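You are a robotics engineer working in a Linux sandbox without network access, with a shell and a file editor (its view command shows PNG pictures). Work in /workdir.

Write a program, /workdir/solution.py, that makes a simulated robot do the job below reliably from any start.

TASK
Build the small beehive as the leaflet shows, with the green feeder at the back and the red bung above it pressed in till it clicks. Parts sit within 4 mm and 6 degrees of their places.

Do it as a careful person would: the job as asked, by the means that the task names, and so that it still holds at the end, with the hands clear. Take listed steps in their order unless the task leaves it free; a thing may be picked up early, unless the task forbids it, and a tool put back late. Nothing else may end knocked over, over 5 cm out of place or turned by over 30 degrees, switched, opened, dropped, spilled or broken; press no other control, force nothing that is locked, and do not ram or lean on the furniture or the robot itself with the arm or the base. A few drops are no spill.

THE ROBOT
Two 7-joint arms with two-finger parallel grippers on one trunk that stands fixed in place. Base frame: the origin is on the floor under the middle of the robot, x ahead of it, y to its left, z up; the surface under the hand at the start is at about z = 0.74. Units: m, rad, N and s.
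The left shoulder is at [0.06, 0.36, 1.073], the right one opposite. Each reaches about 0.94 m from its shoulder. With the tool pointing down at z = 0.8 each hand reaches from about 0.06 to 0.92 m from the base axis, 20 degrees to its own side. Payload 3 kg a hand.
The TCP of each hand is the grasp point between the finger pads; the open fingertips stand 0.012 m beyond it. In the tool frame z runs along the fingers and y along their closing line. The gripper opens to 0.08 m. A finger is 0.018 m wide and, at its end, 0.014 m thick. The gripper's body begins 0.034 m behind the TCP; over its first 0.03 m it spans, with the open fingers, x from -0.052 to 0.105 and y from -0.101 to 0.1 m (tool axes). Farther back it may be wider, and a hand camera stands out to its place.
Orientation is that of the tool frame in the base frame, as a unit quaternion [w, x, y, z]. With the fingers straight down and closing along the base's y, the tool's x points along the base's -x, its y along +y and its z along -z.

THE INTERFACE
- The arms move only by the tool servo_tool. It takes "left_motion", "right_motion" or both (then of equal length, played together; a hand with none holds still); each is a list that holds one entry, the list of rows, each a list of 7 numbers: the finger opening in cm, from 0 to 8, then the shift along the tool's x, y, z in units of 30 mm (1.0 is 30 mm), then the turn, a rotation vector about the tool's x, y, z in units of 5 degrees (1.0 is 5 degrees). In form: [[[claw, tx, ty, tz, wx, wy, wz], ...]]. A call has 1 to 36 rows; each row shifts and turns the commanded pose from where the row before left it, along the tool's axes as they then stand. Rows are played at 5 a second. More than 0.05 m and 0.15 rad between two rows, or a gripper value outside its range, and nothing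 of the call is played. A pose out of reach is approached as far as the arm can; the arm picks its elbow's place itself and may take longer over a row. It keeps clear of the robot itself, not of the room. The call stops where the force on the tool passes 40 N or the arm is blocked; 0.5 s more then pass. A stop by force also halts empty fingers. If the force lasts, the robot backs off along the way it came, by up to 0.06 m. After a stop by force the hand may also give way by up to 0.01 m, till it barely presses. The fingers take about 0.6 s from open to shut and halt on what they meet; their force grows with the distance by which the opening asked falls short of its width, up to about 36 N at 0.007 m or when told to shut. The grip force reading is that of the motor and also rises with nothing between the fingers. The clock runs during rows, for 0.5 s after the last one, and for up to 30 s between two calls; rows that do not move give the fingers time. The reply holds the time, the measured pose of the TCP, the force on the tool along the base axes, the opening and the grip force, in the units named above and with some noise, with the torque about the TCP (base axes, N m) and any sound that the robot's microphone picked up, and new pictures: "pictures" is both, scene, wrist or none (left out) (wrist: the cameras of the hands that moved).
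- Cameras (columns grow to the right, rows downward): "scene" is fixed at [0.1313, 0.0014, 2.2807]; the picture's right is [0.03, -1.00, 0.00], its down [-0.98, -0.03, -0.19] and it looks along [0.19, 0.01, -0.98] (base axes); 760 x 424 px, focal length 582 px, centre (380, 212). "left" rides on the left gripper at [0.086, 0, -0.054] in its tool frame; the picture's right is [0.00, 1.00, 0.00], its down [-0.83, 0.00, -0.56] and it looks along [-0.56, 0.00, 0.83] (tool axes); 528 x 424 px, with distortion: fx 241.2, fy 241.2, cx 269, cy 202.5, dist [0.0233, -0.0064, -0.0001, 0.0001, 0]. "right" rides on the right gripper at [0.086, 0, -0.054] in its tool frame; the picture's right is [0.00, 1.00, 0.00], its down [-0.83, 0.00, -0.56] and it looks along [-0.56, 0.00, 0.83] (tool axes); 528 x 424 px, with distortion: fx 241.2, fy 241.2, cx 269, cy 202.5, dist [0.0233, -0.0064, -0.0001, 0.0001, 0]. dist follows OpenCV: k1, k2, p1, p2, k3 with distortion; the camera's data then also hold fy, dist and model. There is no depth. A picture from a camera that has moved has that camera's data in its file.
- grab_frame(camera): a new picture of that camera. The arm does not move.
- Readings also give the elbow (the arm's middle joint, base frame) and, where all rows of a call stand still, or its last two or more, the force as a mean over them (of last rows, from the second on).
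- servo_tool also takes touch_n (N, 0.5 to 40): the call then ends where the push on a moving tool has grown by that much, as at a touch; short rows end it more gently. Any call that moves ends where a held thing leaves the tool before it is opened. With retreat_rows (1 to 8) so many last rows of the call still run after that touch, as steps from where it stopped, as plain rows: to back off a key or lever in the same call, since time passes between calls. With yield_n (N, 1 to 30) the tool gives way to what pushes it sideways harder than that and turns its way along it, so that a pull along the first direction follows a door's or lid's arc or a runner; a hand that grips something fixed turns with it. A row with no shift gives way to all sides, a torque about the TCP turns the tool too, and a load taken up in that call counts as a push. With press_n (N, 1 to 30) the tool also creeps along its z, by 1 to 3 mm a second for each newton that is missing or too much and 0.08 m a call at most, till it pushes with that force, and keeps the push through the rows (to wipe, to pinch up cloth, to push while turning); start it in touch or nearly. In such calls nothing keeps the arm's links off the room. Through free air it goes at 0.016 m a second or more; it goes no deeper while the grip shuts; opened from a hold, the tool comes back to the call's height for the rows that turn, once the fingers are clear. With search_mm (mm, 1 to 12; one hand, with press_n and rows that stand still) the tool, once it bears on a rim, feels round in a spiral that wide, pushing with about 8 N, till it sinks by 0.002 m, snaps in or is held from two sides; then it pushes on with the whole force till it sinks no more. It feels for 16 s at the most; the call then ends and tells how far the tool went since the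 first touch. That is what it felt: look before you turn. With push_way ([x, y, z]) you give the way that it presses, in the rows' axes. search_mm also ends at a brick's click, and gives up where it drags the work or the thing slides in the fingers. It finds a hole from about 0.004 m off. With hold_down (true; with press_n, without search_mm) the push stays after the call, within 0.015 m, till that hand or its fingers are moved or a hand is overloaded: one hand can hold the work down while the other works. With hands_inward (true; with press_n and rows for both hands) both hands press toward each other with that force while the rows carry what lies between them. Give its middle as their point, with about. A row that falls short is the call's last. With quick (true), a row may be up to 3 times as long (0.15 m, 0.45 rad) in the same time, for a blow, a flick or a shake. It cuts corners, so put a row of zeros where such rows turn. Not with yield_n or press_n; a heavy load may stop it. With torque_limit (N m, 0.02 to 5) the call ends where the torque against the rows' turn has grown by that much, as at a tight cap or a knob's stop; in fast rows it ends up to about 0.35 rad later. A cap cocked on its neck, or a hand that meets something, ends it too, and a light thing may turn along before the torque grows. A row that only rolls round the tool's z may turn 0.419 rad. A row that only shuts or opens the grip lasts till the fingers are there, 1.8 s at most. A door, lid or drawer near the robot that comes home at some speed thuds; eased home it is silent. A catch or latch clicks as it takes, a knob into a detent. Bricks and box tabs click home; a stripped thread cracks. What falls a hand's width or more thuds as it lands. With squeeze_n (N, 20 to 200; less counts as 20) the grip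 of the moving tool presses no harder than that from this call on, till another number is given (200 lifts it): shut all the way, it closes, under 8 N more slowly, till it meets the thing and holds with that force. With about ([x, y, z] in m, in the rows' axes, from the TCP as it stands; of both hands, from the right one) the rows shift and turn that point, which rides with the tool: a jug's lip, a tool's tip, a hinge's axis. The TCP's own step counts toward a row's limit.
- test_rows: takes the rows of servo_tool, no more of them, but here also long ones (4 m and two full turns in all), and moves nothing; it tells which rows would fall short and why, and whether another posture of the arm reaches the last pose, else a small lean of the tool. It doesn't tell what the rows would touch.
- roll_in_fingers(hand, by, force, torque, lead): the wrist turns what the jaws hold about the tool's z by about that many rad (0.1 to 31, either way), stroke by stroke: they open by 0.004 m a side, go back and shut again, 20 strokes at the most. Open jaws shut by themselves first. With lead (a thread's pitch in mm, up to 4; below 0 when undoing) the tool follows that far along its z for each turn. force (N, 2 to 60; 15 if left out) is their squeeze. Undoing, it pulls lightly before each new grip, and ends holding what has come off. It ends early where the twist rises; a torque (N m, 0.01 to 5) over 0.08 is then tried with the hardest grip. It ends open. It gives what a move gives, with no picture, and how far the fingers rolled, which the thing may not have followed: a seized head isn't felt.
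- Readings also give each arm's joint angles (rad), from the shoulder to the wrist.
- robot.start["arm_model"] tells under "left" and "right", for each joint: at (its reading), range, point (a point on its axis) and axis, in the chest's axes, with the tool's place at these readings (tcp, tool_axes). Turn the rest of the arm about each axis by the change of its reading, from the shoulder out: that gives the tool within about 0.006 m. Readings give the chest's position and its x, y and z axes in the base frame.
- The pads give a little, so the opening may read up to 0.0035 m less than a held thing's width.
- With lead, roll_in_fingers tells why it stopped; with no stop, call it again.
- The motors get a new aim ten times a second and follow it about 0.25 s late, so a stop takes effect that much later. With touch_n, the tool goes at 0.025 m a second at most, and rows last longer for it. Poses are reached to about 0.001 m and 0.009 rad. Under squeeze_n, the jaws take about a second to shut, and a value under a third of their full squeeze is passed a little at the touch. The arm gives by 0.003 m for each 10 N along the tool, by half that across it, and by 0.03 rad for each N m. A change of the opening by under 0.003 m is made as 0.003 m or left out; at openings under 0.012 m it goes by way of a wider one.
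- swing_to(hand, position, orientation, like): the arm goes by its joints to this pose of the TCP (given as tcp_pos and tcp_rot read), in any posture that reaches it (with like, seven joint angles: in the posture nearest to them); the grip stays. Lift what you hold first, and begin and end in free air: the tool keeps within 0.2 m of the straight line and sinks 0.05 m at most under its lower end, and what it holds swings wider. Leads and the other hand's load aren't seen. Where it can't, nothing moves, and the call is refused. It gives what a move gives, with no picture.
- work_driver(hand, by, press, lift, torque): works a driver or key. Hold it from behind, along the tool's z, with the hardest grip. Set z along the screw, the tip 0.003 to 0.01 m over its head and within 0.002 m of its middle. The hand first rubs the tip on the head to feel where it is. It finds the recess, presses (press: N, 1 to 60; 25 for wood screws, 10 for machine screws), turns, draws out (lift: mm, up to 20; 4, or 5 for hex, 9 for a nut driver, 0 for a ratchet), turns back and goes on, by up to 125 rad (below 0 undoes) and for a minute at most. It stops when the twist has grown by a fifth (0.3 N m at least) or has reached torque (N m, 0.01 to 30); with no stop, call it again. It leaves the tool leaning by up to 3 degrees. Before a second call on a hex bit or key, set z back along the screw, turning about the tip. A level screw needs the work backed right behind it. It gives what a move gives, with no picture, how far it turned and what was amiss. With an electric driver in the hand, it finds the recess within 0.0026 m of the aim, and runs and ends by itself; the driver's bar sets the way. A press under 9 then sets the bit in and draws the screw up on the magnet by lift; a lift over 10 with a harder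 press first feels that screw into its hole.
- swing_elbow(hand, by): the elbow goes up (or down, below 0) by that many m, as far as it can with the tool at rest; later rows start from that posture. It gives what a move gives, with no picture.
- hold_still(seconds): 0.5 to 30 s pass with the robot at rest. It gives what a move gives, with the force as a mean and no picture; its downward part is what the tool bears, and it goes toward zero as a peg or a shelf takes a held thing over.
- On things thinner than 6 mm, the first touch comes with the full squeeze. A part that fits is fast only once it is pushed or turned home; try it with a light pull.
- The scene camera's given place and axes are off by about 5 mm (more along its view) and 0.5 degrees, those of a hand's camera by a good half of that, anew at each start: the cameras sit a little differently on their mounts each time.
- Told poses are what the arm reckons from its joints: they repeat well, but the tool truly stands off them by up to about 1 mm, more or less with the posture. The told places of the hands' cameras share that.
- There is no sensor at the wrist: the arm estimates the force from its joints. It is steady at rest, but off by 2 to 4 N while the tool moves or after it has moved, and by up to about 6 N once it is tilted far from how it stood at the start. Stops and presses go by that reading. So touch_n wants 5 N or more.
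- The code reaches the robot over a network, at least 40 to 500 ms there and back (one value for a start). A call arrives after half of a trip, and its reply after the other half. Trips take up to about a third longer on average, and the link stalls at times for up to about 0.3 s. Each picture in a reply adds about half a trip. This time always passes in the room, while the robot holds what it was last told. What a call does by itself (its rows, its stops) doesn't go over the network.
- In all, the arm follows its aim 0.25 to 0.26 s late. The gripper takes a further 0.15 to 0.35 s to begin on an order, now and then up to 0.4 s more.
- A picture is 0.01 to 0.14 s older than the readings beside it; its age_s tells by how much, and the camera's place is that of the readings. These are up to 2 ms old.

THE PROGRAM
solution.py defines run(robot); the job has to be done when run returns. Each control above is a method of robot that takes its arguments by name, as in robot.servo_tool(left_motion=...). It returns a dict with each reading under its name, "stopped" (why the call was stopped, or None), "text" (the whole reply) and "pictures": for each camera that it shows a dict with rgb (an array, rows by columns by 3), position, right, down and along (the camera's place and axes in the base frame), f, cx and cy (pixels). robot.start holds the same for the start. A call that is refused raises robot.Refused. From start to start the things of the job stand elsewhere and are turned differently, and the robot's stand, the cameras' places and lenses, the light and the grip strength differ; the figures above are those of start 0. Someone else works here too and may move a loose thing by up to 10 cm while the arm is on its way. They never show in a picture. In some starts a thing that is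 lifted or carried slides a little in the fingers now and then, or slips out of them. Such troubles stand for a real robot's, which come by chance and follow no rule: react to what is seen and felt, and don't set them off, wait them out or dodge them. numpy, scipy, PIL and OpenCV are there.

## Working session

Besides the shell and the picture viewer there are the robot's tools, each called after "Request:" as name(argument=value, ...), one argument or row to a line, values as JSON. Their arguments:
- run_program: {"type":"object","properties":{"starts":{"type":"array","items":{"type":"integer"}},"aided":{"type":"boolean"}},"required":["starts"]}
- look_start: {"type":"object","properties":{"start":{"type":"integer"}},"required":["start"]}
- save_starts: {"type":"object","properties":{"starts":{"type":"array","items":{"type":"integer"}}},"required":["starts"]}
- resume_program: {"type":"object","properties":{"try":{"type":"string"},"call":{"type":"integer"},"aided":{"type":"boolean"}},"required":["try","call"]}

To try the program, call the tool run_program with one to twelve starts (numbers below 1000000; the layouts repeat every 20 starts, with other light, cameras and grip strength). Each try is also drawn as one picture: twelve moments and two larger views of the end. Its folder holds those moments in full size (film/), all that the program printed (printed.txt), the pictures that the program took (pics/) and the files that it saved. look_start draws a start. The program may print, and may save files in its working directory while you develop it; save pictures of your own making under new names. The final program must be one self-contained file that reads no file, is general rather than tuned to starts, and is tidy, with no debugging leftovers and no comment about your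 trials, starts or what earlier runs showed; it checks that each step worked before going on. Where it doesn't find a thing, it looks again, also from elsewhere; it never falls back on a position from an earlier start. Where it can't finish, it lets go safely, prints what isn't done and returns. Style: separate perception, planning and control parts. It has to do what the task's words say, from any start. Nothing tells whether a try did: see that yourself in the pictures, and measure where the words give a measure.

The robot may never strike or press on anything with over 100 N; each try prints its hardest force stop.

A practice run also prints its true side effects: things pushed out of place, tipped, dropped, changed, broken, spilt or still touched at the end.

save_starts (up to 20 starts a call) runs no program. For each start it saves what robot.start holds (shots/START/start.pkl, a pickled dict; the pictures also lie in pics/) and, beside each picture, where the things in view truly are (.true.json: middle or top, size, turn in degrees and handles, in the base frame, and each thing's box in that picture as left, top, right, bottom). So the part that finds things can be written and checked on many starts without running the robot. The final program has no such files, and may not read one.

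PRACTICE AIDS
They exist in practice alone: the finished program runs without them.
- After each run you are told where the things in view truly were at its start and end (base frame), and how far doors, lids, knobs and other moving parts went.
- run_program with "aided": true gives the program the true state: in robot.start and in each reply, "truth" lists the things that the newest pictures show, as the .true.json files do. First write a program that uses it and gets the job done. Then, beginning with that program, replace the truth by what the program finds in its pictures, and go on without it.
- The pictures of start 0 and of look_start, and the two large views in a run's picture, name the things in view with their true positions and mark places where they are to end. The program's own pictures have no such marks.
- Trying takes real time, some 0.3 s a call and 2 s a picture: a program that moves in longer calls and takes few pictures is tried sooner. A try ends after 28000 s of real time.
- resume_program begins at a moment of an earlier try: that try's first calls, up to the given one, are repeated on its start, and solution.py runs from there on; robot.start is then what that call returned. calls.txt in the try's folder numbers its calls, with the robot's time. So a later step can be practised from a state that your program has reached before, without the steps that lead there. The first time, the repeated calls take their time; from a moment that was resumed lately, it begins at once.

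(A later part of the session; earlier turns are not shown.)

```bash
cd /workdir; cat dev/src/a_geometry.py dev/src/b_shapes.py
```

```text
"""Builds the small beehive of the leaflet with two arms and their hand cameras.

Lengths are in mm and angles in degrees. A pose is a 4 x 4 matrix, in the base frame unless
its name says otherwise. The file runs from the bottom layer up: geometry, the shapes of the
parts, perception, planning, control, and last the job itself.
"""
import re
from collections import namedtuple
from functools import cached_property, lru_cache
from itertools import islice, product

import cv2
import numpy as np
from numpy.linalg import inv, norm
from scipy.spatial.transform import Rotation


# ==========================================================================================
# Geometry
# ==========================================================================================

def shift(x=0.0, y=0.0, z=0.0):
    pose = np.eye(4)
    pose[:3, 3] = x, y, z
    return pose


def turn(x=0.0, y=0.0, z=0.0):
    """The pose that turns by this rotation vector."""
    pose = np.eye(4)
    pose[:3, :3] = cv2.Rodrigues(np.radians([x, y, z]))[0]
    return pose


def motion(six):
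    """The pose with this shift and rotation vector."""
    return shift(*six[:3]) @ turn(*six[3:])


def offset(first, second):
    """Shift and rotation vector from one pose to another, in the axes of the first."""
    step = inv(first) @ second
    return np.r_[step[:3, 3], Rotation.from_matrix(step[:3, :3]).as_rotvec(degrees=True)]


def apply(pose, points):
    return points @ pose[:3, :3].T + pose[:3, 3]


def raised(pose, height):
    return shift(z=height) @ pose


def wrap(angle):
    return (angle + 180.0) % 360.0 - 180.0


def bearing(vector):
    return np.degrees(np.arctan2(vector[1], vector[0]))


def slant(pose):
    """The angle between the pose's z axis and straight up."""
    return np.degrees(np.arccos(np.clip(pose[2, 2], -1.0, 1.0)))


class Solid:
    """A convex body of one material between two polygons with equally many corners."""

    def __init__(self, first, second, material):
        self.material = material
        self.corners = np.vstack([first, second]).astype(float)
        count = len(first)
        ring = np.arange(count)
        following = np.roll(ring, -1)
        faces = [ring, ring + count, *np.c_[ring, following, following + count, ring + count]]
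        self.planes = np.array([self._plane(self.corners[face]) for face in faces])
        ends = np.r_[ring, ring + count, ring], np.r_[following, following + count, ring + count]
        self.edges = np.stack([self.corners[ends[0]], self.corners[ends[1]]], axis=1)

    def _plane(self, polygon):
        middle = polygon.mean(axis=0)
        normal = np.cross(polygon - middle, np.roll(polygon, -1, axis=0) - middle).sum(axis=0)
        normal *= np.sign(normal @ (middle - self.corners.mean(axis=0))) / norm(normal)
        return np.r_[normal, normal @ middle]

    def meet(self, origin, rays):
        """How far along each ray it enters the solid (inf if never), and through which face."""
        rate = self.planes[:, :3] @ rays.T
        rate[rate == 0] = 1e-12
        reach = (self.planes[:, 3] - self.planes[:, :3] @ origin)[:, None] / rate
        entries = np.where(rate < 0, reach, -np.inf)
        entry, leave = entries.max(axis=0), np.where(rate > 0, reach, np.inf).min(axis=0)
        return np.where((0 < entry) & (entry < leave), entry, np.inf), entries.argmax(axis=0)


def prism(polygon, axis, low, high, material):
    """A polygon drawn out along one axis (0, 1 or 2)."""
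    return Solid(*(np.insert(np.array(polygon, float), axis, at, axis=1) for at in (low, high)),
                 material)


def box(x0, x1, y0, y1, z0, z1, material):
    return prism([(x0, y0), (x1, y0), (x1, y1), (x0, y1)], 2, z0, z1, material)


def cone(lower_radius, upper_radius, z0, z1, material, x=0.0, y=0.0):
    angles = np.linspace(0, 2 * np.pi, 28, endpoint=False)
    rims = ([(x + radius * np.cos(a), y + radius * np.sin(a), z) for a in angles]
            for radius, z in ((lower_radius, z0), (upper_radius, z1)))
    return Solid(*rims, material)


class Shape:
    """A rigid thing as convex solids. Turned by `period` about its z, it is the same again."""

    def __init__(self, solids, period=180):
        self.solids, self.period = solids, period
        self.corners = np.vstack([solid.corners for solid in solids])
        self.low, self.high = self.corners.min(axis=0), self.corners.max(axis=0)
        self.middle = (self.low + self.high) / 2
        self.radius = norm(self.corners - self.middle, axis=1).max()

    @cached_property
    def edge_points(self):
        """Points about 1.5 mm apart on all edges, and the direction of the edge at each."""
        points, ways = [], []
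        for start, end in np.vstack([solid.edges for solid in self.solids]):
            length = norm(end - start)
            count = max(1, int(length / 1.5))
            points.append(start + np.outer((np.arange(count) + 0.5) / count, end - start))
            ways.append(np.tile((end - start) / length, (count, 1)))
        return np.vstack(points), np.vstack(ways)

    @cached_property
    def cloud(self):
        """Points on the edges and on the upper faces, for keeping the hand clear of them."""
        xs, ys = np.meshgrid(*(np.arange(self.low[i] + 2, self.high[i], 6) for i in (0, 1)))
        heights, _ = from_above([Thing("", self, np.eye(4))], xs.ravel(), ys.ravel())
        tops = np.c_[xs.ravel(), ys.ravel(), heights][np.isfinite(heights)]
        return np.vstack([self.edge_points[0][::2], tops])

    def symmetries(self):
        return [turn(z=angle) for angle in range(0, 360, self.period or 15)]


class Thing:
    """A shape, where it is believed to be, and the thing that it sits in (if any)."""

    def __init__(self, name, shape, pose=None, carrier=None):
        self.name, self.shape, self.pose, self.carrier = name, shape, pose, carrier

    @property
    def middle(self):
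        return apply(self.pose, self.shape.middle)

    @property
    def heights(self):
        return apply(self.pose, self.shape.corners)[:, 2]


def cast(things, origin, rays):
    """Depth, material and upward part of the surface normal where rays first meet a thing."""
    depth, upward = np.full(len(rays), np.inf), np.ones(len(rays))
    material = np.full(len(rays), "table", dtype=object)
    units = rays / norm(rays, axis=1, keepdims=True)
    for thing in things:
        near = np.flatnonzero(
            norm(np.cross(units, thing.middle - origin), axis=1) < thing.shape.radius)
        if not near.size:
            continue
        own_origin, own_rays = apply(inv(thing.pose), origin), rays[near] @ thing.pose[:3, :3]
        for solid in thing.shape.solids:
            distance, face = solid.meet(own_origin, own_rays)
            first = distance < depth[near] - 1e-6
            hit = near[first]
            depth[hit], material[hit] = distance[first], solid.material
            upward[hit] = solid.planes[face[first], :3] @ thing.pose[2, :3]
    return depth, material, upward


def from_above(things, xs, ys):
    """Height (-inf where there is nothing) and material of the things at these places."""
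    far = 1e6
    rays = np.c_[xs - xs.mean(), ys - ys.mean(), np.full(len(xs), -far)] / far
    depth, material, _ = cast(things, np.array([xs.mean(), ys.mean(), far]), rays)
    return far - depth, material


def distance_to_segment(point, start, end):
    """As seen from above."""
    way, to_point = (end - start)[:2], (point - start)[:2]
    return norm(to_point - way * np.clip(to_point @ way / max(way @ way, 1e-9), 0, 1))


# ==========================================================================================
# The parts and the hand. Each part stands on z = 0 of its own frame; +y is the hive's back.
# ==========================================================================================

SIDES = (-1, 1)
SLOT_PITCH = 34.0


def floor_shape():
    solids = [box(-80, 80, -144.6, 109.7, 14, 28, "brown"),
              box(-57.5, 57.5, 87, 101, 28, 44, "brown")]
    for s in SIDES:
        solids += [box(s * 50, s * 76, -143.6, 108.7, 0, 14, "brown"),
                   box(s * 57.5, s * 71.5, -85.8, 101, 28, 44, "brown"),
                   box(s * 65.5, s * 71.5, -101, -85.8, 28, 42.3, "brown")]
    for s, e in product(SIDES, SIDES):
        guide = np.array([(0, 28), (7.7, 28), (7.7, 55), (3, 55), (0, 52)])
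        solids += [prism((guide + (72.5, 0)) * (s, 1), 1, e * 75.2, e * 110, "brown"),
                   prism((guide + (102, 0)) * (e, 1), 0, s * 52, s * 72.7, "brown")]
    return Shape(solids, period=360)


def entrance_shape():
    return Shape([box(-64.5, 64.5, -7, 7, 8.3, 15.4, "red"),
                  *(box(s * 14.3, s * 64.5, -7, 7, 0, 8.3, "red") for s in SIDES)])


def rack_solids(bottom, top):
    """Two notched walls on which five frames hang."""
    solids = []
    for s in SIDES:
        solids.append(box(s * 57.5, s * 65.5, -87, 87, 0, bottom, "pine"))
        for middle in np.arange(-2.5, 3) * SLOT_PITCH:
            tooth = np.array([(-9, bottom), (-9, top - 2), (-7, top),
                              (7, top), (9, top - 2), (9, bottom)]) + (middle, 0)
            solids.append(prism(tooth, 0, s * 57.5, s * 65.5, "pine"))
    return solids


def body_shape():
    solids = rack_solids(93.3, 105.3)
    wall = np.array([(0, 0), (6, 0), (6, 113.3), (1.4, 113.3), (0, 111.8)])
    for s in SIDES:
        solids += [prism((wall + (65.5, 0)) * (s, 1), 1, -101, 101, "blue"),
                   prism((wall + (95, 0)) * (s, 1), 0, -71.5, 71.5, "blue"),
                   box(-65.5, 65.5, s * 87, s * 95, 0, 105.3, "pine")]
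    return Shape(solids)


def stand_shape():
    solids = [box(-71.5, 71.5, -87, 87, 0, 5, "pine")]
    for s in SIDES:
        solids += [box(s * 57.4, s * 65.5, -87, 87, 5, 86, "pine"),
                   box(s * 65.5, s * 71.5, -87, 87, 5, 98, "pine")]
        for middle in np.arange(-2.5, 3) * SLOT_PITCH:
            y0, y1 = np.clip([middle - 8.6, middle + 8.6], -87, 87)
            solids.append(box(s * 57.4, s * 65.5, y0, y1, 86, 98, "pine"))
    return Shape(solids)


def comb_shape():
    return Shape([box(-64.5, 64.5, -7.5, 7.5, 76, 86, "pine"),
                  box(-46.5, 46.5, -6, 6, 0, 6, "pine"),
                  box(-46.5, 46.5, -3, 3, 6, 76, "wax"),
                  *(box(s * 46.5, s * 52.5, -6, 6, 0, 76, "pine") for s in SIDES)])


def feeder_shape():
    return Shape([box(-64.5, 64.5, -7.5, 7.5, 76, 86, "green"),
                  box(-52.5, 52.5, -7.5, 7.5, 0, 76, "green"),
                  box(-49.3, 49.3, -4.4, 4.4, 84, 86.02, "trough")])


FEED_HOLE, CAGE_HOLE = (30.0, 68.2), (-36.0, -17.1)


def board_shape():
    return Shape([box(-64.7, 64.7, -94.3, 94.3, 0, 5.6, "pine"),
                  box(-6.6, 6.6, -24.6, 24.6, 5.6, 22.4, "brown"),
                  cone(10.7, 10.7, 4, 5.62, "hole", *FEED_HOLE),
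                  cone(8.1, 8.1, 4, 5.62, "hole", *CAGE_HOLE)], period=360)


def cage_shape():
    return Shape([cone(6.6, 6.6, 0, 40.5, "yellow"), cone(11.8, 11.8, 40.5, 54, "yellow"),
                  cone(11.8, 10.6, 54, 55.3, "yellow")], period=0)


def bung_shape():
    return Shape([cone(9.8, 9.8, 0, 6, "crimson"), cone(14, 14, 6, 18.4, "crimson"),
                  cone(14, 12, 18.4, 20.2, "crimson")], period=0)


def roof_shape():
    return Shape([box(-7.7, 7.7, -115.5, 115.5, 62, 81.8, "slate"),
                  prism([(-80, 0), (80, 0), (80, 36), (0, 61.6), (-80, 36)], 1, -110, 110, "white"),
                  *(prism([(0, 67.6), (s * 87, 39.5), (s * 87, 33.8), (0, 61.9)],
                          1, -116.3, 116.3, "slate") for s in SIDES)])


def block_shape():
    return Shape([box(-25, 25, -25, 25, 0, 30, "pine"), cone(8, 8, 28, 30.02, "dark")], period=90)


def hand_boxes(opening):
    """Fingers, casing, camera and wrist as rows (x0, x1, y0, y1, z0, z1) in the tool frame."""
    boxes = [(-25, 25, -101, 101, -100, -34), (-52, -20, -17, 17, -100, -38),
             (20, 108, -16, 16, -100, -50), (-50, 50, -50, 50, -300, -100)]
    for s, (thickness, tip) in product(SIDES, ((14.5, 12), (18.5, -3), (22.5, -9), (27, -15))):
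        faces = sorted([s * opening / 2, s * (opening / 2 + thickness)])
        boxes.append((-9, 9, *faces, -34, tip))
    return np.array(boxes, float)


@lru_cache(maxsize=None)
def hand_shape(opening):
    """The hand with a margin round it, for leaving out what it hides in a picture."""
    grown = hand_boxes(opening) + np.tile([-2.5, 2.5], 3)
    return Shape([box(*limits, "robot") for limits in grown])
```

```bash
cd /workdir; cat dev/src/c_perception.py
```

```text
# ==========================================================================================
# Perception
# ==========================================================================================

# Red, green and blue of an upward face of each material, the table's being 1.
COLOURS = {"table": (1.00, 1.00, 1.00), "white": (0.95, 0.95, 0.95), "hole": (0.60, 0.56, 0.50),
           "blue": (0.57, 0.76, 0.98), "pine": (1.15, 1.01, 0.82), "brown": (0.75, 0.52, 0.36),
           "red": (1.12, 0.57, 0.43), "crimson": (1.00, 0.50, 0.52), "green": (0.32, 0.58, 0.40),
           "slate": (0.38, 0.47, 0.45), "yellow": (1.25, 1.08, 0.33), "wax": (1.00, 0.75, 0.25),
           "trough": (0.06, 0.11, 0.075), "dark": (0.10, 0.10, 0.08), "robot": (np.nan,) * 3}
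# Mixes of red, green and blue in which hue counts for more than brightness, as shadows come and go.
OPPONENT = np.array([[1, -1, 0], [0, -0.7, 0.7], [0.17, 0.17, 0.17]], np.float32)


class Camera:
    """What is learnt about a hand's camera: how it sits on its mount, how it sees the table."""

    def __init__(self):
        self.mount = np.eye(4)
        self.white = None

    def balance(self, views):
        """Takes the table's colour to be the commonest bright hue in pictures of the table."""
        pixels = np.vstack([view.raw[:260:4, 100:430:4].reshape(-1, 3) for view in views])
        pixels = pixels[pixels[:, 1] > max(np.median(pixels[:, 1]), 1)]
        hues = pixels[:, ::2] / pixels[:, 1:2]
        counts, *bins = np.histogram2d(*hues.T, bins=40, range=[(0.9, 1.3), (0.7, 1.1)])
        commonest = np.unravel_index(cv2.GaussianBlur(counts, (0, 0), 1.5).argmax(), counts.shape)
        hue = [edges[index] + 0.005 for edges, index in zip(bins, commonest)]
        self.white = np.median(pixels[norm(hues - hue, axis=1) < 0.04], axis=0)

    def colours(self, materials, upward):
        """The colours to expect of faces whose normals have this upward part (NaN on the robot)."""
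        plain = np.array([COLOURS[material] for material in materials]).reshape(-1, 3)
        shade = 0.55 + 0.45 * np.clip(upward, 0, 1)
        return np.minimum(plain * shade[:, None], 253 / self.white) @ OPPONENT.T


class View:
    """One picture, freed of distortion, with the camera's pose and the hands at that moment."""

    def __init__(self, picture, camera, hands):
        self.camera, self.hands = camera, hands
        self.told = shift(*1000 * np.array(picture["position"]))
        axes = np.array([picture["right"], picture["down"], picture["along"]]).T
        self.told[:3, :3] = Rotation.from_matrix(axes).as_matrix()
        self.pose = self.told @ camera.mount
        self.lens = np.array([[picture["f"], 0, picture["cx"]],
                              [0, picture.get("fy", picture["f"]), picture["cy"]], [0, 0, 1]])
        self.size = picture["rgb"].shape[1::-1]
        maps = cv2.initUndistortRectifyMap(self.lens, np.array(picture.get("dist", [0.0] * 5)),
                                           None, self.lens, self.size, cv2.CV_32FC1)
        smooth = cv2.GaussianBlur(picture["rgb"].astype(np.float32), (0, 0), 0.7)
        self.raw = cv2.remap(smooth, *maps, cv2.INTER_CUBIC, borderMode=cv2.BORDER_REPLICATE)
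        self._likeness = {}

    def project(self, points):
        """The pixels and depths of points."""
        seen = apply(inv(self.pose), points) @ self.lens.T
        return seen[:, :2] / np.maximum(seen[:, 2:], 1e-3), seen[:, 2]

    def cast(self, things, pixels):
        rays = np.c_[pixels, np.ones(len(pixels))] @ inv(self.lens).T @ self.pose[:3, :3].T
        return cast([*self.hands, *things], self.pose[:3, 3], rays)

    @cached_property
    def opponent(self):
        return (self.raw / self.camera.white).astype(np.float32) @ OPPONENT.T

    @cached_property
    def unhidden(self):
        """1 where no hand is in the way."""
        columns, rows = np.meshgrid(*(np.arange(1.5, side, 4) for side in self.size))
        free = np.isinf(self.cast([], np.c_[columns.ravel(), rows.ravel()])[0])
        return cv2.resize(free.reshape(rows.shape).astype(np.float32), self.size)

    def likeness(self, material):
        """How much each pixel looks like an upward face of the material, from 0 to 1."""
        if material not in self._likeness:
            wanted = self.camera.colours([material], [1.0])[0]
            hue, strength = self.opponent[..., :2], norm(wanted[:2])
            misfit = (np.log(np.maximum(self.opponent[..., 2] / wanted[2], 0.01)) / 0.35) ** 2
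            if material == "table":
                misfit += (norm(hue, axis=2) / 0.025) ** 2
            else:
                along, across = hue @ wanted[:2] / strength, hue @ (wanted[1], -wanted[0]) / strength
                misfit += ((np.log(np.maximum(along / strength, 0.01)) / 0.4) ** 2
                           + (across / (0.012 + 0.12 * strength)) ** 2)
            self._likeness[material] = (np.exp(-misfit / 2) * self.unhidden).astype(np.float32)
        return self._likeness[material]


def top_templates(group, cell):
    """The group from above about its first thing's middle, as {(material, height): kernel}.

    A kernel is positive on the material and negative in a band round it.
    """
    middle, fine = group[0].middle, 3
    half = int(max(norm(t.middle - middle) + t.shape.radius for t in group) / cell) + 4
    side = 2 * half + 1
    steps = (np.arange(side * fine) - (side * fine - 1) / 2) * cell / fine
    xs, ys = np.meshgrid(steps, steps)
    height, material = from_above(group, xs.ravel() + middle[0], ys.ravel() + middle[1])
    height = np.maximum(height, 0).reshape(xs.shape).astype(np.float32)
    material = material.reshape(xs.shape)

    def grown(image, by):
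        return cv2.dilate(image, cv2.getStructuringElement(
            cv2.MORPH_ELLIPSE, (2 * int(by * fine / cell) + 1,) * 2))

    in_the_open = height > grown(height, 16) - 40
    names = [name for name in set(material[in_the_open]) - {"table", "hole", "trough", "dark"}
             if np.sum(in_the_open & (material == name)) * (cell / fine) ** 2 > 200]
    kernels = {}
    for name in names:
        inside = in_the_open & (material == name)
        spread = grown(height * inside, 9)
        band = (spread > 0) & (material != name)
        weights = (inside / inside.sum() - band / band.sum()) * fine ** 2 / len(names)
        levels = 6 * np.round(np.where(inside, height, spread) / 6)
        for level in np.unique(levels[inside]):
            kernels[name, level] = cv2.resize((weights * (levels == level)).astype(np.float32),
                                              (side, side), interpolation=cv2.INTER_AREA)
    return kernels


def layer(views, material, corner, cell, size):
    """A level map from the corner on: how much all views agree on the material being there."""
    total, weight = 0.0, 0.3
    grid = shift(*corner) @ np.diag([cell, cell, 1.0, 1.0])
    for view in views:
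        to_picture = view.lens @ (inv(view.pose) @ grid)[:3, [0, 1, 3]]
        ahead = np.add.outer(np.arange(size[1]) * to_picture[2, 1],
                             np.arange(size[0]) * to_picture[2, 0]) + to_picture[2, 2] > 0
        likeness, unhidden = (
            ahead * cv2.warpPerspective(image, to_picture, size,
                                        flags=cv2.INTER_LINEAR | cv2.WARP_INVERSE_MAP)
            for image in (view.likeness(material), view.unhidden))
        total, weight = total + likeness, weight + unhidden
    return (total / weight).astype(np.float32)


def search(group, views, area, count=3, cell=3.0):
    """The likeliest slides and turns of the group, with its middle in (x0, y0, x1, y1).

    Returns (score, motion) pairs, the best first.
    """
    kernels = top_templates(group, cell)
    side = len(next(iter(kernels.values())))
    corner = np.array(area[:2]) - side // 2 * cell
    size = tuple(int(extent / cell) + side for extent in np.subtract(area[2:], area[:2]))
    layers = {key: layer(views, key[0], (*corner, key[1]), cell, size) for key in kernels}
    period = group[0].shape.period if slant(group[0].pose) < 10 else 360
    angles = np.arange(0, max(period, 1), min(15, np.degrees(5 / (side * cell / 2))))
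    best, best_angle = -np.inf, 0.0
    for angle in angles:
        turning = cv2.getRotationMatrix2D((side // 2, side // 2), -angle, 1.0)
        score = sum(cv2.matchTemplate(layers[key], cv2.warpAffine(kernel, turning, (side, side)),
                                      cv2.TM_CCORR) for key, kernel in kernels.items())
        best_angle = np.where(score > best, angle, best_angle)
        best = np.maximum(score, best)
    found = []
    for _ in range(count):
        row, column = np.unravel_index(best.argmax(), best.shape)
        place = shift(area[0] + column * cell, area[1] + row * cell)
        found.append((best[row, column],
                      place @ turn(z=best_angle[row, column]) @ shift(*-group[0].middle[:2])))
        cv2.circle(best, (int(column), int(row)), int(20 / cell), -1.0, -1)
    return found


# Points on a thing's edges (in its own frame) that a view should show. For each: the axis that
# the edge runs along, the direction across it in the picture, the steps in colour and in tint that
# way, whether it is near the camera, and how much wider to search for that.
Outline = namedtuple("Outline", "view thing points axis across step tint_step near zoom")


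def tint(colours):
    """Hue and its strength, whatever the brightness."""
    return colours[..., :2] / np.maximum(colours[..., 2:], 0.02)


def outline(view, thing, scene):
    points, ways = thing.shape.edge_points
    pixels, depth = view.project(apply(thing.pose, points))
    along = view.project(apply(thing.pose, points + ways))[0] - pixels
    length = norm(along, axis=1)
    thinned = np.arange(len(points)) * 0.618 % 1 < length / 2
    keep = np.flatnonzero((depth > 20) & thinned & (length * depth > 0.25 * view.lens[0, 0])
                          & np.all((pixels > 9) & (pixels < np.subtract(view.size, 10)), axis=1))
    keep = keep[view.cast(scene, pixels[keep])[0] > depth[keep] - 0.7]
    across = along[keep, ::-1] * (-1, 1) / length[keep, None]
    beside = pixels[keep] + across * np.array([-1.6, -0.05, 0.05, 1.6])[:, None, None]
    far, material, upward = view.cast(scene, beside.reshape(-1, 2))
    colours = view.camera.colours(material, upward).reshape(4, -1, 3)
    far, material, upward = (each.reshape(4, -1) for each in (np.minimum(far, 1e4), material, upward))
    step, wide_step = colours[2] - colours[1], colours[3] - colours[0]
    contrast = norm(step, axis=1)
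    relief = (abs(far[2] - far[1]) > 2) | (abs(upward[2] - upward[1]) > 0.2)
    near = depth[keep] < 170
    use = np.where(near, (relief | (contrast > 0.09)) & np.isfinite(contrast)
                   & (material[0] == material[1]) & (material[2] == material[3]),
                   (contrast > 0.09) & (norm(wide_step - step, axis=1) < 0.4 * contrast))
    return Outline(view, thing, *(each[use] for each in (
        points[keep], np.abs(ways[keep]).argmax(axis=1), across, step,
        tint(colours[2]) - tint(colours[1]), near, np.clip(150 / depth[keep], 1, 3))))


def find_edges(line, reach):
    """For each point of the outline, the pixel of the matching edge within reach (or NaN).

    From afar an edge must show the expected step in colour. Close up, the hand's shadow
    decides which side is the brighter, so there only the tint must not step the wrong way.
    """
    pixels, _ = line.view.project(apply(line.thing.pose, line.points))
    offsets = np.arange(-reach - 1, reach + 1.1, 0.5)
    across = line.across * line.zoom[:, None]
    profile = 0.0
    for aside in (-1.2, 0, 1.2):
        at = (pixels + aside * across[:, ::-1] * (1, -1))[:, None]
        at = (at + across[:, None] * offsets[:, None]).astype(np.float32)
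        profile = profile + cv2.remap(line.view.opponent, at, None, cv2.INTER_CUBIC,
                                      borderMode=cv2.BORDER_REPLICATE) / 3
    slope, near = profile[:, 2:] - profile[:, :-2], line.near[:, None]
    size = np.where(near, 0.15, norm(line.step, axis=1, keepdims=True))
    rise = np.where(near, norm(slope, axis=2), np.einsum("ijk,ik->ij", slope, line.step) / size)
    before, here, after = rise[:, :-2], rise[:, 1:-1], rise[:, 2:]
    tinted = np.einsum("ijk,ik->ij", tint(profile[:, 4:]) - tint(profile[:, :-4]), line.tint_step)
    agreement = np.where(near, tinted >= 0.1 * np.sum(line.tint_step ** 2, axis=1)[:, None] - 1e-3,
                         here / (norm(slope[:, 1:-1], axis=2) + 1e-9))
    peak = (here >= before) & (here > after) & (here > 0.006 + 0.045 * size) & (agreement > 0.5)
    offsets = offsets[2:-2]
    merit = (peak * np.sqrt(np.clip(here / size, 0, 0.3)) * agreement ** 2
             * np.exp(-(offsets / reach) ** 2))
    chosen = np.arange(len(pixels)), merit.argmax(axis=1)
    bend = np.minimum(before[chosen] - 2 * here[chosen] + after[chosen], -1e-9)
    distance = offsets[chosen[1]] + 0.25 * (before[chosen] - after[chosen]) / bend
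    return pixels + across * np.where(merit[chosen] > 0, distance, np.nan)[:, None]


class Freedom:
    """Things or views that may move together, about their frames, by about so much."""

    def __init__(self, movers, frames, leeway):
        self.frames = dict(zip(movers, frames))
        self.leeway = np.array(leeway, float)
        self.used = np.zeros(6)

    def move(self, step):
        self.used += step
        for mover, frame in self.frames.items():
            mover.pose = frame @ motion(step) @ inv(frame) @ mover.pose


def together(group, leeway, frame=None):
    return Freedom(group, [group[0].pose if frame is None else frame] * len(group), leeway)


def each_alike(views, mm, degrees):
    return Freedom(views, [view.pose for view in views], [mm] * 3 + [degrees] * 3)


def edge_equations(line, edges, freedoms):
    """How far the outline lies off the edges found, and how that changes with the freedoms."""
    view, seen = line.view, ~np.isnan(edges[:, 0])
    points = apply(line.thing.pose, line.points[seen])
    across = line.across[seen] / line.zoom[seen, None]
    pixels, depth = view.project(points)
    gradient = np.c_[across, -np.sum(across * pixels, axis=1)] @ view.lens / depth[:, None]
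    gradient = gradient @ view.pose[:3, :3].T
    slopes = np.zeros((len(points), len(freedoms), 6))
    for index, freedom in enumerate(freedoms):
        for mover, sign in ((line.thing, 1), (view, -1)):
            if mover in freedom.frames:
                frame = freedom.frames[mover]
                local = gradient @ frame[:3, :3]
                slopes[:, index] += sign * np.c_[
                    local, np.radians(np.cross(apply(inv(frame), points), local))]
    return np.sum(across * (pixels - edges[seen]), axis=1), slopes.reshape(-1, 6 * len(freedoms))


def outlines(things, views, scene):
    lines = (outline(view, thing, scene) for view, thing in product(views, things))
    return [line for line in lines if len(line.points)]


def align(lines, freedoms, reach):
    """Uses the freedoms to lay the outlines on the edges within reach of them."""
    stiffness = np.concatenate([freedom.leeway for freedom in freedoms]) ** -2
    for _ in range(2):
        edges = [find_edges(line, reach) for line in lines]
        for tolerance in (reach / 2, reach / 3, reach / 5):
            matrix = np.diag(stiffness)
            pull = stiffness * np.concatenate([freedom.used for freedom in freedoms])
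            for line, found in zip(lines, edges):
                miss, slopes = edge_equations(line, found, freedoms)
                weighted = slopes.T / (1 + (miss / tolerance) ** 2) / (1 + (reach / 8) ** 2)
                matrix += weighted @ slopes
                pull += weighted @ miss
            for freedom, step in zip(freedoms, np.linalg.solve(matrix, -pull).reshape(-1, 6)):
                freedom.move(step)


def fit(scene, views, freedoms, reaches=(8, 4, 2.5)):
    """Aligns all things of the scene that have a freedom, from coarse to fine."""
    things = [thing for thing in scene if any(thing in freedom.frames for freedom in freedoms)]
    for reach in reaches:
        align(outlines(things, views, scene), freedoms, reach)


def support(lines):
    """The share of the outlines that the pictures show where they should be.

    Short edges count for more than their length, so that a slide along the long ones shows.
    """
    shown, expected = 0.0, 1.5
    for line in lines:
        pixels, _ = line.view.project(apply(line.thing.pose, line.points))
        miss = norm(find_edges(line, 3) - pixels, axis=1)
        weights = np.bincount(line.axis)[line.axis] ** -0.5
        shown += weights[miss < line.zoom].sum()
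        expected += weights.sum()
    return shown / expected


def best_guess(group, guesses, movers, refine, enough=1.0):
    """Refines the group from each guess (a motion) and leaves the movers as the best one did.

    `refine` returns the support that it reached; one of `enough` ends the trying.
    """
    start = best = [mover.pose for mover in movers]
    best_support = -1.0
    for guess in guesses:
        for mover, pose in zip(movers, start):
            mover.pose = guess @ pose if mover in group else pose
        shown = refine()
        if shown > best_support + 0.02:
            best_support, best = shown, [mover.pose for mover in movers]
        if best_support >= enough:
            break
    for mover, pose in zip(movers, best):
        mover.pose = pose
    return best_support


def about(frame, step):
    """The step, given in the frame's axes, as a motion in the base frame."""
    return frame @ step @ inv(frame)


class World:
    """What is believed about the table and the things on it, and how pictures correct that."""

    AREA = (200.0, -620.0, 1020.0, 760.0)
    FOUND = 0.5

    def __init__(self):
        self.table = 740.0
        self.table_outline = None
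        self.things = []

    def group(self, thing):
        """Everything that slides with the thing, the one that stands on the table first."""
        root = thing.carrier or thing
        return [root] + [other for other in self.things if other.carrier is root]

    def discover(self, groups, views):
        """Finds the groups anywhere on the table and, with them, how the cameras are mounted.

        Returns the things that the pictures do not bear out.
        """
        for group in groups:
            _, move = search(group, views, self.AREA, count=1)[0]
            for thing in group:
                thing.pose = move @ thing.pose
        self.things = [thing for group in groups for thing in group]
        self.calibrate(views)
        self.trace_table(views)
        return [group[0] for group in groups
                if not self.locate(group[0], views, None, either_way=True)
                and not self.locate(group[0], views, 2000, either_way=True)]

    def calibrate(self, views):
        cameras = {view.camera: [v for v in views if v.camera is view.camera] for view in views}
        height = together(self.things, (0.01, 0.01, 1.5, 0.01, 0.01, 0.01), shift(550, 0, 740))
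        freedoms = [height, *(each_alike(own, 3, 0.3) for own in cameras.values()),
                    *(each_alike([view], 0.3, 0.03) for view in views),
                    *(self.sliding(thing) for thing in self.things if not thing.carrier)]
        fit(self.things, views, freedoms)
        self.table += height.used[2]
        for camera, own in cameras.items():
            camera.mount = motion(np.mean([offset(v.told, v.pose) for v in own], axis=0))

    def trace_table(self, views, cell=5.0):
        """Outlines the table: the hull of its largest patch of colour and of the things on it."""
        corner = np.array(self.AREA[:2])
        size = tuple(int(extent / cell) for extent in self.AREA[2:] - corner)
        bare = (layer(views, "table", (*corner, self.table), cell, size) > 0.35).astype(np.uint8)
        _, patches = cv2.connectedComponents(cv2.morphologyEx(bare, cv2.MORPH_OPEN, np.ones((7, 7))))
        places = [thing.middle[:2] for thing in self.things]
        for number in range(1, patches.max() + 1):
            cells = corner + cell * np.argwhere(patches == number)[:, ::-1]
            if min(norm(cells - thing.middle[:2], axis=1).min() - thing.shape.radius
                   for thing in self.things) < 30:
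                places += list(cells)
        self.table_outline = cv2.convexHull(np.array(places, np.float32))

    def on_table(self, points):
        """The share of the points that lie over the table."""
        return np.mean([cv2.pointPolygonTest(self.table_outline, (x, y), False) >= 0
                        for x, y in points[:, :2].tolist()])

    def shove(self, root, pose):
        """Notes that a thing, with all that sits in it, has come to this pose."""
        move = pose @ inv(root.pose)
        for thing in self.group(root):
            thing.pose = move @ thing.pose

    def sliding(self, thing):
        return together(self.group(thing), (20, 20, 0.4, 0.15, 0.15, 10))

    def play(self, thing, without=None):
        """The freedoms of the thing's group on the table and of its members in their seats."""
        riders = [rider for rider in self.group(thing)[1:] if rider is not without]
        return [self.sliding(thing), *(together([t], (0.5, 0.5, 0.2, 0.2, 0.2, 0.3), shift(*t.middle))
                                       for t in riders)]

    def locate(self, thing, views, radius, either_way=False):
        """Corrects the place of the thing's group, searching that far round; True if it is seen."""
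        group = self.group(thing)
        root, before = group[0], [t.pose for t in group]
        guesses = [np.eye(4)]
        if radius:
            area = np.clip(np.add.outer([-radius, radius], root.middle[:2]),
                           self.AREA[:2], self.AREA[2:]).ravel()
            guesses += [move for score, move in search(group, views, area) if score > 0.05]
        if root.shape.period == 360:
            half_turn = about(shift(*root.middle), turn(z=180))
            guesses += [move @ half_turn for move in guesses[0 if either_way else 1:]]
        guesses = self._distinct(root, guesses)
        shown = self._best_fit(group, guesses, views, lambda: self.play(thing))
        if shown < self.FOUND:
            for member, pose in zip(group, before):
                member.pose = pose
        return shown >= self.FOUND

    def support(self, things, views):
        return support(outlines(things, views, self.things))

    def _best_fit(self, group, guesses, views, freedoms, enough=1.0):
        def refine():
            fit(self.things, views, freedoms())
            return self.support(group, views)

        return best_guess(group, guesses, [*self.things, *views], refine, enough)

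    @staticmethod
    def _distinct(root, guesses):
        """The guesses turned, where the shape allows it, as little as possible; no two alike."""
        kept = []
        for guess in guesses:
            same = [guess @ about(root.pose, symmetry) for symmetry in root.shape.symmetries()]
            guess = max(same, key=lambda move: np.trace(move[:3, :3]))
            steps = [offset(other @ root.pose, guess @ root.pose) for other in kept]
            if all(norm(step[:3]) > 6 or (root.shape.period and norm(step[3:]) > 5) for step in steps):
                kept.append(guess)
        return kept

    @staticmethod
    def _in_hand(part, tool):
        return together([part], (6, 0.3, 6, 1.0, 6, 0.5), tool)

    def measure_grip(self, part, tool, views):
        """Fits the held part, which may have slid or turned between the pads; returns its support."""
        def refine():
            freedom = self._in_hand(part, tool)
            for reach in (4, 2.5):
                align(lines, [freedom], reach)
            return support(lines)

        slides = [*product((0, 2, -2, 4, -4, 7, -7), (0, 4, 8), [0]),
                  *product((0, 3, -3), (0, 5), (4, -4, 9, -9))]
        guesses = [about(tool, shift(x, 0, z) @ turn(y=angle)) for x, z, angle in slides]
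        lines = outlines([part], views, self.things)
        return best_guess([part], guesses, [part], refine)

    def measure_held(self, part, tool, views):
        """Fits the held part and what it goes into; the first view is the holding hand's own.

        Returns the supports of the two.
        """
        self.measure_grip(part, tool, views)
        freedoms = [self._in_hand(part, tool), *self.play(part.receiver),
                    *(each_alike([view], 1.2, 0.2) for view in views[1:])]
        fit(self.things, views, freedoms, reaches=(5, 2.5, 2.5))
        return self.support([part], views), self.support(self.group(part.receiver), views)

    def measure_landed(self, part, views, enough=0.7):
        """Fits a part that was set down or fell, and may have hung up; returns its support."""
        def freedoms():
            around = self.play(part.carrier, without=part) if part.carrier else []
            return [together([part], (2, 2, 5, 4, 4, 2), shift(*part.middle)), *around,
                    *(each_alike([view], 1.2, 0.2) for view in views[1:])]

        hang_ups = [(0, 0, 0), (6, 0, 0), (13, 0, 0), (7, 0, 6), (7, 0, -6), (7, 5, 0), (7, -5, 0)]
        guesses = [about(part.pose @ shift(*part.shape.middle), motion((0, 0, z, x, y, 0)))
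                   for z, x, y in hang_ups]
        return self._best_fit([part], guesses, views, freedoms, enough)
```

```bash
cd /workdir; cat dev/src/d_planning.py dev/src/e_control.py
```

```text
# ==========================================================================================
# Planning
# ==========================================================================================

DOWN = turn(y=180)


def tool_pose(position, heading, pitch=0.0):
    """Fingers down, the camera behind them as seen along the heading; pitch lifts them ahead."""
    return shift(*position) @ turn(z=heading) @ turn(y=-pitch) @ DOWN


def viewpoint(target, distance, heading, pitch):
    """The tool pose at which the hand's camera looks at the target from that far."""
    return tool_pose(target, heading, pitch) @ shift(-86 + 0.56 * distance, 0, 54 - 0.83 * distance)


class Reach:
    """What one arm can reach with its elbow up."""

    def __init__(self, side, start):
        self.sign = 1 if side == "left" else -1
        self.shoulder = 1000 * np.add(start["chest position"], start["arm_model"][side]["point"][0])

    def _split(self, pose):
        """Position, lean from straight down and heading, counted as the last joint gets there."""
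        axis = np.cross([0, 0, -1], pose[:3, 2])
        lean = axis / max(norm(axis), 1e-9) * (180 - slant(pose))
        heading = bearing((turn(*-lean) @ pose)[:3, 1]) - 90
        neutral = self._neutral_heading(pose)
        return np.r_[pose[:3, 3], lean, neutral + wrap(heading - neutral)]

    def _neutral_heading(self, pose):
        return bearing(self._flange(pose) - self.shoulder) - 45 * self.sign

    @staticmethod
    def _flange(pose):
        return pose[:3, 3] - 210 * pose[:3, 2]

    def line(self, start, goal, stride):
        """Poses along the straight way, turning the way round that the last joint allows."""
        first, step = self._split(start), self._split(goal) - self._split(start)
        count = 1 + int(max(norm(step[:3]) / stride, (norm(step[3:6]) + abs(step[6])) / 7.5))
        return [motion(at[:6]) @ turn(z=at[6]) @ DOWN
                for at in first + np.outer(np.arange(1, count + 1) / count, step)]

    def strain(self, pose):
        """0 for a comfortable pose, more near the limits of the elbow or last joint, inf beyond."""
        outward = self._flange(pose) - self.shoulder
        across = outward - pose[:3, 2] * (outward @ pose[:3, 2])
        stretch = norm(outward - 88 * across / norm(across))
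        twist = abs(self._split(pose)[6] - self._neutral_heading(pose))
        return (squeeze(stretch - 228, 30) + squeeze(704 - stretch, 30) + squeeze(150 - twist, 30)
                + twist / 500 + max(0, -self.sign * pose[1, 3]) / 200)

    def column_strain(self, pose, height):
        """The worst strain on the way straight up from the pose."""
        return max(self.strain(raised(pose, rise)) for rise in np.linspace(0, height, 4))


def squeeze(room, comfortable):
    """The cost of having less room than is comfortable."""
    return np.inf if room < 0 else 2 * max(0.0, 1 - room / comfortable)


def grips(spots, headings, pitches=(0, 12, -12, 24, -24)):
    """(cost, tool pose in the part's frame) for spots (x, y, height of the fingertips, cost)."""
    def grip(x, y, tips, heading, pitch):
        angle = np.radians(pitch)
        return tool_pose((x, y, tips + 12 * np.cos(angle) + 9 * abs(np.sin(angle))), heading, pitch)

    return [(cost + abs(pitch) / 20, grip(x, y, tips, heading, pitch))
            for (x, y, tips, cost), heading, pitch in product(spots, headings, pitches)]


# How a part is handled: its grips, the fingers' opening round it and their reading on it, how far
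# above its seat it can first touch the hive, and how far it may slide home once let go.
Handling = namedtuple("Handling", "grips opening width entry fall")

ALONG_X, ALONG_Y, ALL_ROUND = (0, 180), (90, -90), range(0, 360, 15)
ENTRANCE = Handling(grips([(x, 0, 2.5, abs(x) / 30) for x in (0, 13, -13, 26, -26, 38, -38, 57, -57)],
                          ALONG_X, (0, 12, -12, 24, -24, -36, -45)), 26, 13.2, 27, 0)
BODY = Handling(grips([(s * 64.5, 0, z, (z - 83) / 20) for s in SIDES for z in (83, 90)], ALONG_Y)
                + grips([(0, s * 94, z, (z - 70) / 20) for s in SIDES for z in (83, 90)], ALONG_X),
                34, 13.5, 11, 0)
FRAME = Handling(grips([(x, 0, 73, abs(x) / 30) for x in (0, 25, -25)], ALONG_X), 20, 14, 96, 20)
BOARD = Handling(grips([(0, 0, 7.5, 0)], ALONG_Y), 32, 13.5, 8, 0)
CAGE = Handling(grips([(0, 0, 43, 0)], ALL_ROUND), 40, 22.5, 41, 0)
BUNG = Handling(grips([(0, 0, 8.5, 0)], ALL_ROUND), 42, 26.5, 6, 0)
ROOF = Handling(grips([(0, 0, 69, 0)], ALONG_Y), 34, 15.8, 15, 0)
STAND = Handling(grips([(s * 64.5, y, 72, abs(y) / 40) for s in SIDES for y in (0, 87, -87)], ALONG_Y),
                 32, 13.5, 0, 0)


class Part(Thing):
    """A thing that can be handled. If it belongs in the hive, it has a seat in a receiver."""

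    def __init__(self, name, shape, pose, handling, receiver=None, seat=None, carrier=None):
        super().__init__(name, shape, pose, carrier)
        self.handling, self.receiver, self.seat = handling, receiver, seat
        self.failed_grips = []

    @property
    def home(self):
        return self.receiver.pose @ self.seat

    def miss(self):
        """How far the middle of its top is aside from home, and how far any corner stands proud."""
        top = np.r_[self.shape.middle[:2], self.shape.high[2]]
        aside = norm((apply(self.pose, top) - apply(self.home, top))[:2])
        return aside, np.max(self.heights - apply(self.home, self.shape.corners)[:, 2])


def cloud_of(things):
    return np.vstack([apply(thing.pose, thing.shape.cloud) for thing in things])


def clearance(tool, opening, cloud):
    """How far the hand stays from the points; all but the fingers must keep 3 mm more."""
    x0, x1, y0, y1, _, z1 = hand_boxes(opening).T
    x, y, z = (cloud @ tool[:3, :3] - tool[:3, 3] @ tool[:3, :3]).T
    near = (abs(x - 28) < 95) & (abs(y) < 115) & (z < np.where(abs(x) < 20, 23, -20))
    x, y, z = x[near, None], y[near, None], z[near, None]
    gaps = np.maximum(0, [np.maximum(x0 - x, x - x1), np.maximum(y0 - y, y - y1), z - z1])
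    return np.min(norm(gaps, axis=0) - 3 * (z1 < -30), initial=11)


def lowest_point(tool, opening):
    boxes = hand_boxes(opening).reshape(-1, 3, 2)
    return tool[2, 3] + (boxes * tool[2, :3, None]).min(axis=2).sum(axis=1).min()


Grasp = namedtuple("Grasp", "cost side number grip")
# A way to seat a held part: in which of its symmetric poses, and how far short of home it is let go.
Placing = namedtuple("Placing", "cost symmetry short")
Slide = namedtuple("Slide", "part grasp way")


class Planner:
    """Chooses arms, grips and ways from what the world model holds."""

    def __init__(self, reaches, world):
        self.reaches, self.world = reaches, world

    def _cloud_without(self, things):
        return cloud_of([thing for thing in self.world.things if thing not in things])

    def holds(self, part):
        """All ways to take hold of the part where it is, the easiest first."""
        opening, found = part.handling.opening, []
        own, others = cloud_of([part]), self._cloud_without([part])
        for number, (cost, grip) in enumerate(part.handling.grips):
            tool = part.pose @ grip
            if (slant(tool) < 130 or lowest_point(tool, opening) < self.world.table + 1
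                    or clearance(tool, opening, own) < 0.5):
                continue
            cost += squeeze(clearance(tool, opening, others) - 1, 9)
            for side, reach in self.reaches.items():
                total = (cost + reach.column_strain(tool, 130)
                         + 2 * part.failed_grips.count((side, number)))
                if total < np.inf:
                    found.append(Grasp(total, side, number, grip))
        return sorted(found, key=lambda grasp: grasp.cost)

    def placing(self, side, part, grip):
        """The best way to seat the part, held by that grip; None if there is none."""
        handling, cloud, found = part.handling, self._cloud_without([part]), []
        for symmetry in part.shape.symmetries():
            tool = part.home @ symmetry @ grip
            strain = self.reaches[side].column_strain(tool, handling.entry + 40)
            for short in range(handling.fall + 1 if strain < np.inf else 0):
                room = clearance(raised(tool, short), handling.opening, cloud) - 1
                if room >= 0:
                    found.append(Placing(strain + squeeze(room, 9), symmetry, short))
                    break
        return min(found, key=lambda placing: placing.cost, default=None)

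    def grasp(self, part):
        """The best arm and grip for both taking the part and seating it; None if there is none."""
        found = (grasp._replace(cost=grasp.cost + placing.cost) for grasp in self.holds(part)
                 if (placing := self.placing(grasp.side, part, grasp.grip)))
        return min(islice(found, 10), key=lambda grasp: grasp.cost, default=None)

    def slides(self, part, goals):
        """For those goals that allow it, a way to slide the part there over the table."""
        holds, cloud = self.holds(part), self._cloud_without(self.world.group(part))
        for goal in goals if holds else ():
            step = offset(part.pose, goal)
            way = [part.pose @ motion(step * share) for share in np.linspace(0.125, 1, 8)]
            if not all(self._fits(part.shape, pose, cloud) for pose in way):
                continue
            for grasp in holds[:12]:
                if all(clearance(pose @ grasp.grip, part.handling.opening, cloud) >= 1
                       and self.reaches[grasp.side].column_strain(pose @ grasp.grip, 130) < np.inf
                       for pose in way):
                    yield Slide(part, grasp, way)
                    break

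    def _fits(self, shape, pose, cloud):
        """Whether the shape would stand on the table there, clear of the points."""
        local = apply(inv(pose), cloud)[:, :2]
        inside = np.all((local > shape.low[:2] - 5) & (local < shape.high[:2] + 5), axis=1)
        return not inside.any() and self.world.on_table(apply(pose, shape.cloud[::7])) > 0.85

    def room_for(self, part):
        """A slide of the part, or else of a neighbour, after which it can be taken; or None."""
        movable = [thing for thing in self.world.things if isinstance(thing, Part)
                   and not thing.carrier and norm(thing.middle - part.middle) < 250]
        for thing in sorted(movable, key=lambda thing: norm(thing.middle - part.middle)):
            turns = (0, 30, -30, 60, -60) if thing is part else (0,)
            goals = [shift(*distance * turn(z=angle)[:2, 0]) @ about(thing.pose, turn(z=by)) @ thing.pose
                     for distance, by, angle
                     in product((40, 65, 90, 120), turns, range(0, 360, 30))]
            for slide in self.slides(thing, goals):
                group = self.world.group(thing)
                before = [member.pose for member in group]
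                self.world.shove(thing, slide.way[-1])
                easy = [grasp for grasp in self.holds(part) if grasp.cost < 3][:4]
                useful = any(self.placing(grasp.side, part, grasp.grip) for grasp in easy
                             if slant(grasp.grip) > 160 and grasp.cost < 2.5)
                for member, pose in zip(group, before):
                    member.pose = pose
                if useful:
                    return slide
        return None

    def viewpoint(self, side, target, distance, pitch, heading):
        """A comfortable pose for looking at the target, as near to that heading as may be."""
        poses = [(abs(by) / 40 + (distance - far) / 30 + abs(lean - pitch) / 15,
                  viewpoint(target, far, heading + by, lean))
                 for by, far, lean in product(range(-180, 180, 15), (distance, 0.85 * distance),
                                              (pitch, pitch - 15, pitch + 15))]
        return min(poses, key=lambda pose: pose[0] + self.reaches[side].strain(pose[1]))[1]


def kit(table):
    """The loose things in groups, not yet in their places, and the parts in the leaflet's order."""
    rest = shift(z=table)
    floor, stand = Thing("floor", floor_shape(), rest), Part("frame stand", stand_shape(), rest, STAND)
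    entrance = Part("entrance block", entrance_shape(), rest, ENTRANCE, floor, shift(0, -94, 28))
    body = Part("body", body_shape(), rest, BODY, floor, shift(z=44))
    frames = [Part("comb frame" if source else "feeder", comb_shape() if source else feeder_shape(),
                   rest @ shift(0, source * SLOT_PITCH, 10.2), FRAME, body,
                   shift(0, slot * SLOT_PITCH, 17.3), carrier=stand)
              for source, slot in ((0, 2), (2, 1), (1, 0), (-1, -1), (-2, -2))]
    board = Part("crown board", board_shape(), rest, BOARD, body, shift(z=105.3))
    bung = Part("bung", bung_shape(), rest, BUNG, board, shift(*FEED_HOLE, -0.4))
    cage = Part("queen cage", cage_shape(), rest, CAGE, board, shift(*CAGE_HOLE, -34.9))
    roof = Part("roof", roof_shape(), rest, ROOF, body, shift(z=99))
    groups = [[floor], [body], [stand, *frames], [roof], [board], [entrance], [cage], [bung],
              [Thing("cage block", block_shape(), rest)]]
    return groups, [entrance, body, *frames, board, bung, cage, roof]


# ==========================================================================================
# Control
# ==========================================================================================

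class Trouble(Exception):
    """A step did not work; the message says what was seen or felt."""


class Arm:
    """One arm. It keeps track of the pose it was last told, since rows start from there."""

    ROWS_PER_CALL = 36

    def __init__(self, robot, side):
        self.robot, self.side = robot, side
        self.reading = robot.start
        self.reach = Reach(side, robot.start)
        self.camera = Camera()
        self.aim, self.opening = self.pose, 80.0
        self.heard = ""
        self.held, self.grasp = None, None

    @property
    def pose(self):
        w, x, y, z = self.reading[self.side + "_tcp_rot"]
        pose = shift(*1000 * np.array(self.reading[self.side + "_tcp_pos"]))
        pose[:3, :3] = Rotation.from_quat([x, y, z, w]).as_matrix()
        return pose

    @property
    def width(self):
        return 1000 * self.reading[self.side + "_gripper_width"]

    @property
    def force(self):
        return np.array(self.reading[self.side + "_contact_force"])

    @property
    def hand(self):
        return Thing("hand", hand_shape(round(self.width)), self.pose)

    @property
    def middle(self):
        """The middle of the hand's casing."""
        return apply(self.pose, np.array([0, 0, -70]))

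    def move(self, *goals, stride=40.0, **options):
        """Goes through the goals in straight lines; returns why it was stopped, or None."""
        poses = [self.aim]
        for goal in goals:
            poses += self.reach.line(poses[-1], goal, stride)
        stop = self._play(poses + [poses[-1]], **options)
        drift = offset(self.aim, self.pose)
        self.aim = self.aim @ motion(drift * (1.0 if norm(drift[:3]) > 1.8 else 0.4))
        return stop

    def feel(self, goal, force=9):
        """Goes slowly toward the goal; returns True if it touched something on the way."""
        return bool(self.move(goal, stride=5, touch_n=force))

    def push_down(self, by):
        """Moves the aim down, however little the hand can follow; returns the force down."""
        self._play([self.aim, *[raised(self.aim, -by)] * 3])
        return self.force[2]

    def grip(self, opening):
        self.opening = opening
        self._play([self.aim] * 2)
        for _ in range(3):
            width = self.width
            self._play([self.aim] * 2)
            if abs(self.width - width) < 1:
                break

    @property
    def wound_up(self):
        """Whether the shoulder's two turning joints have drifted toward their limits."""
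        joints = self.reading[self.side + "_joint angles"]
        return max(abs(joints[0]), abs(joints[2])) > 1.7

    def unwind(self):
        """Swings to the same pose with the elbow up; this needs free air all round."""
        swing = np.radians(bearing(self.pose[:3, 3] - self.reach.shoulder))
        self.reading = self.robot.swing_to(
            hand=self.side, position=self.reading[self.side + "_tcp_pos"],
            orientation=self.reading[self.side + "_tcp_rot"], like=[swing, -0.4, 0, 2.5, 0, 1, swing])
        self.aim = self.pose

    def _play(self, poses, **options):
        units = np.repeat([30.0, 5.0], 3)
        for first in range(0, len(poses) - 1, self.ROWS_PER_CALL):
            batch = poses[first:first + self.ROWS_PER_CALL + 1]
            rows = [[self.opening / 10, *(offset(a, b) / units).tolist()]
                    for a, b in zip(batch, batch[1:])]
            self.reading = self.robot.servo_tool(
                **{self.side + "_motion": [rows]}, pictures="none", **options)
            self.heard += " ".join(re.findall("heard: .*", self.reading["text"]))
            fell_short = "out of reach" in self.reading["text"]
            self.aim = self.pose if self.reading["stopped"] or fell_short else batch[-1]
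            self._follow_held()
            if fell_short:
                raise Trouble(f"the {self.side} arm could not reach its goal")
            if self.reading["stopped"]:
                return self.reading["stopped"]
        return None

    def _follow_held(self):
        if self.held:
            part = self.held
            part.pose = self.pose @ self.grasp
            if self.width < part.handling.width - 5:
                self.held = None
                raise Trouble(f"the {part.name} slipped out of the fingers")
```

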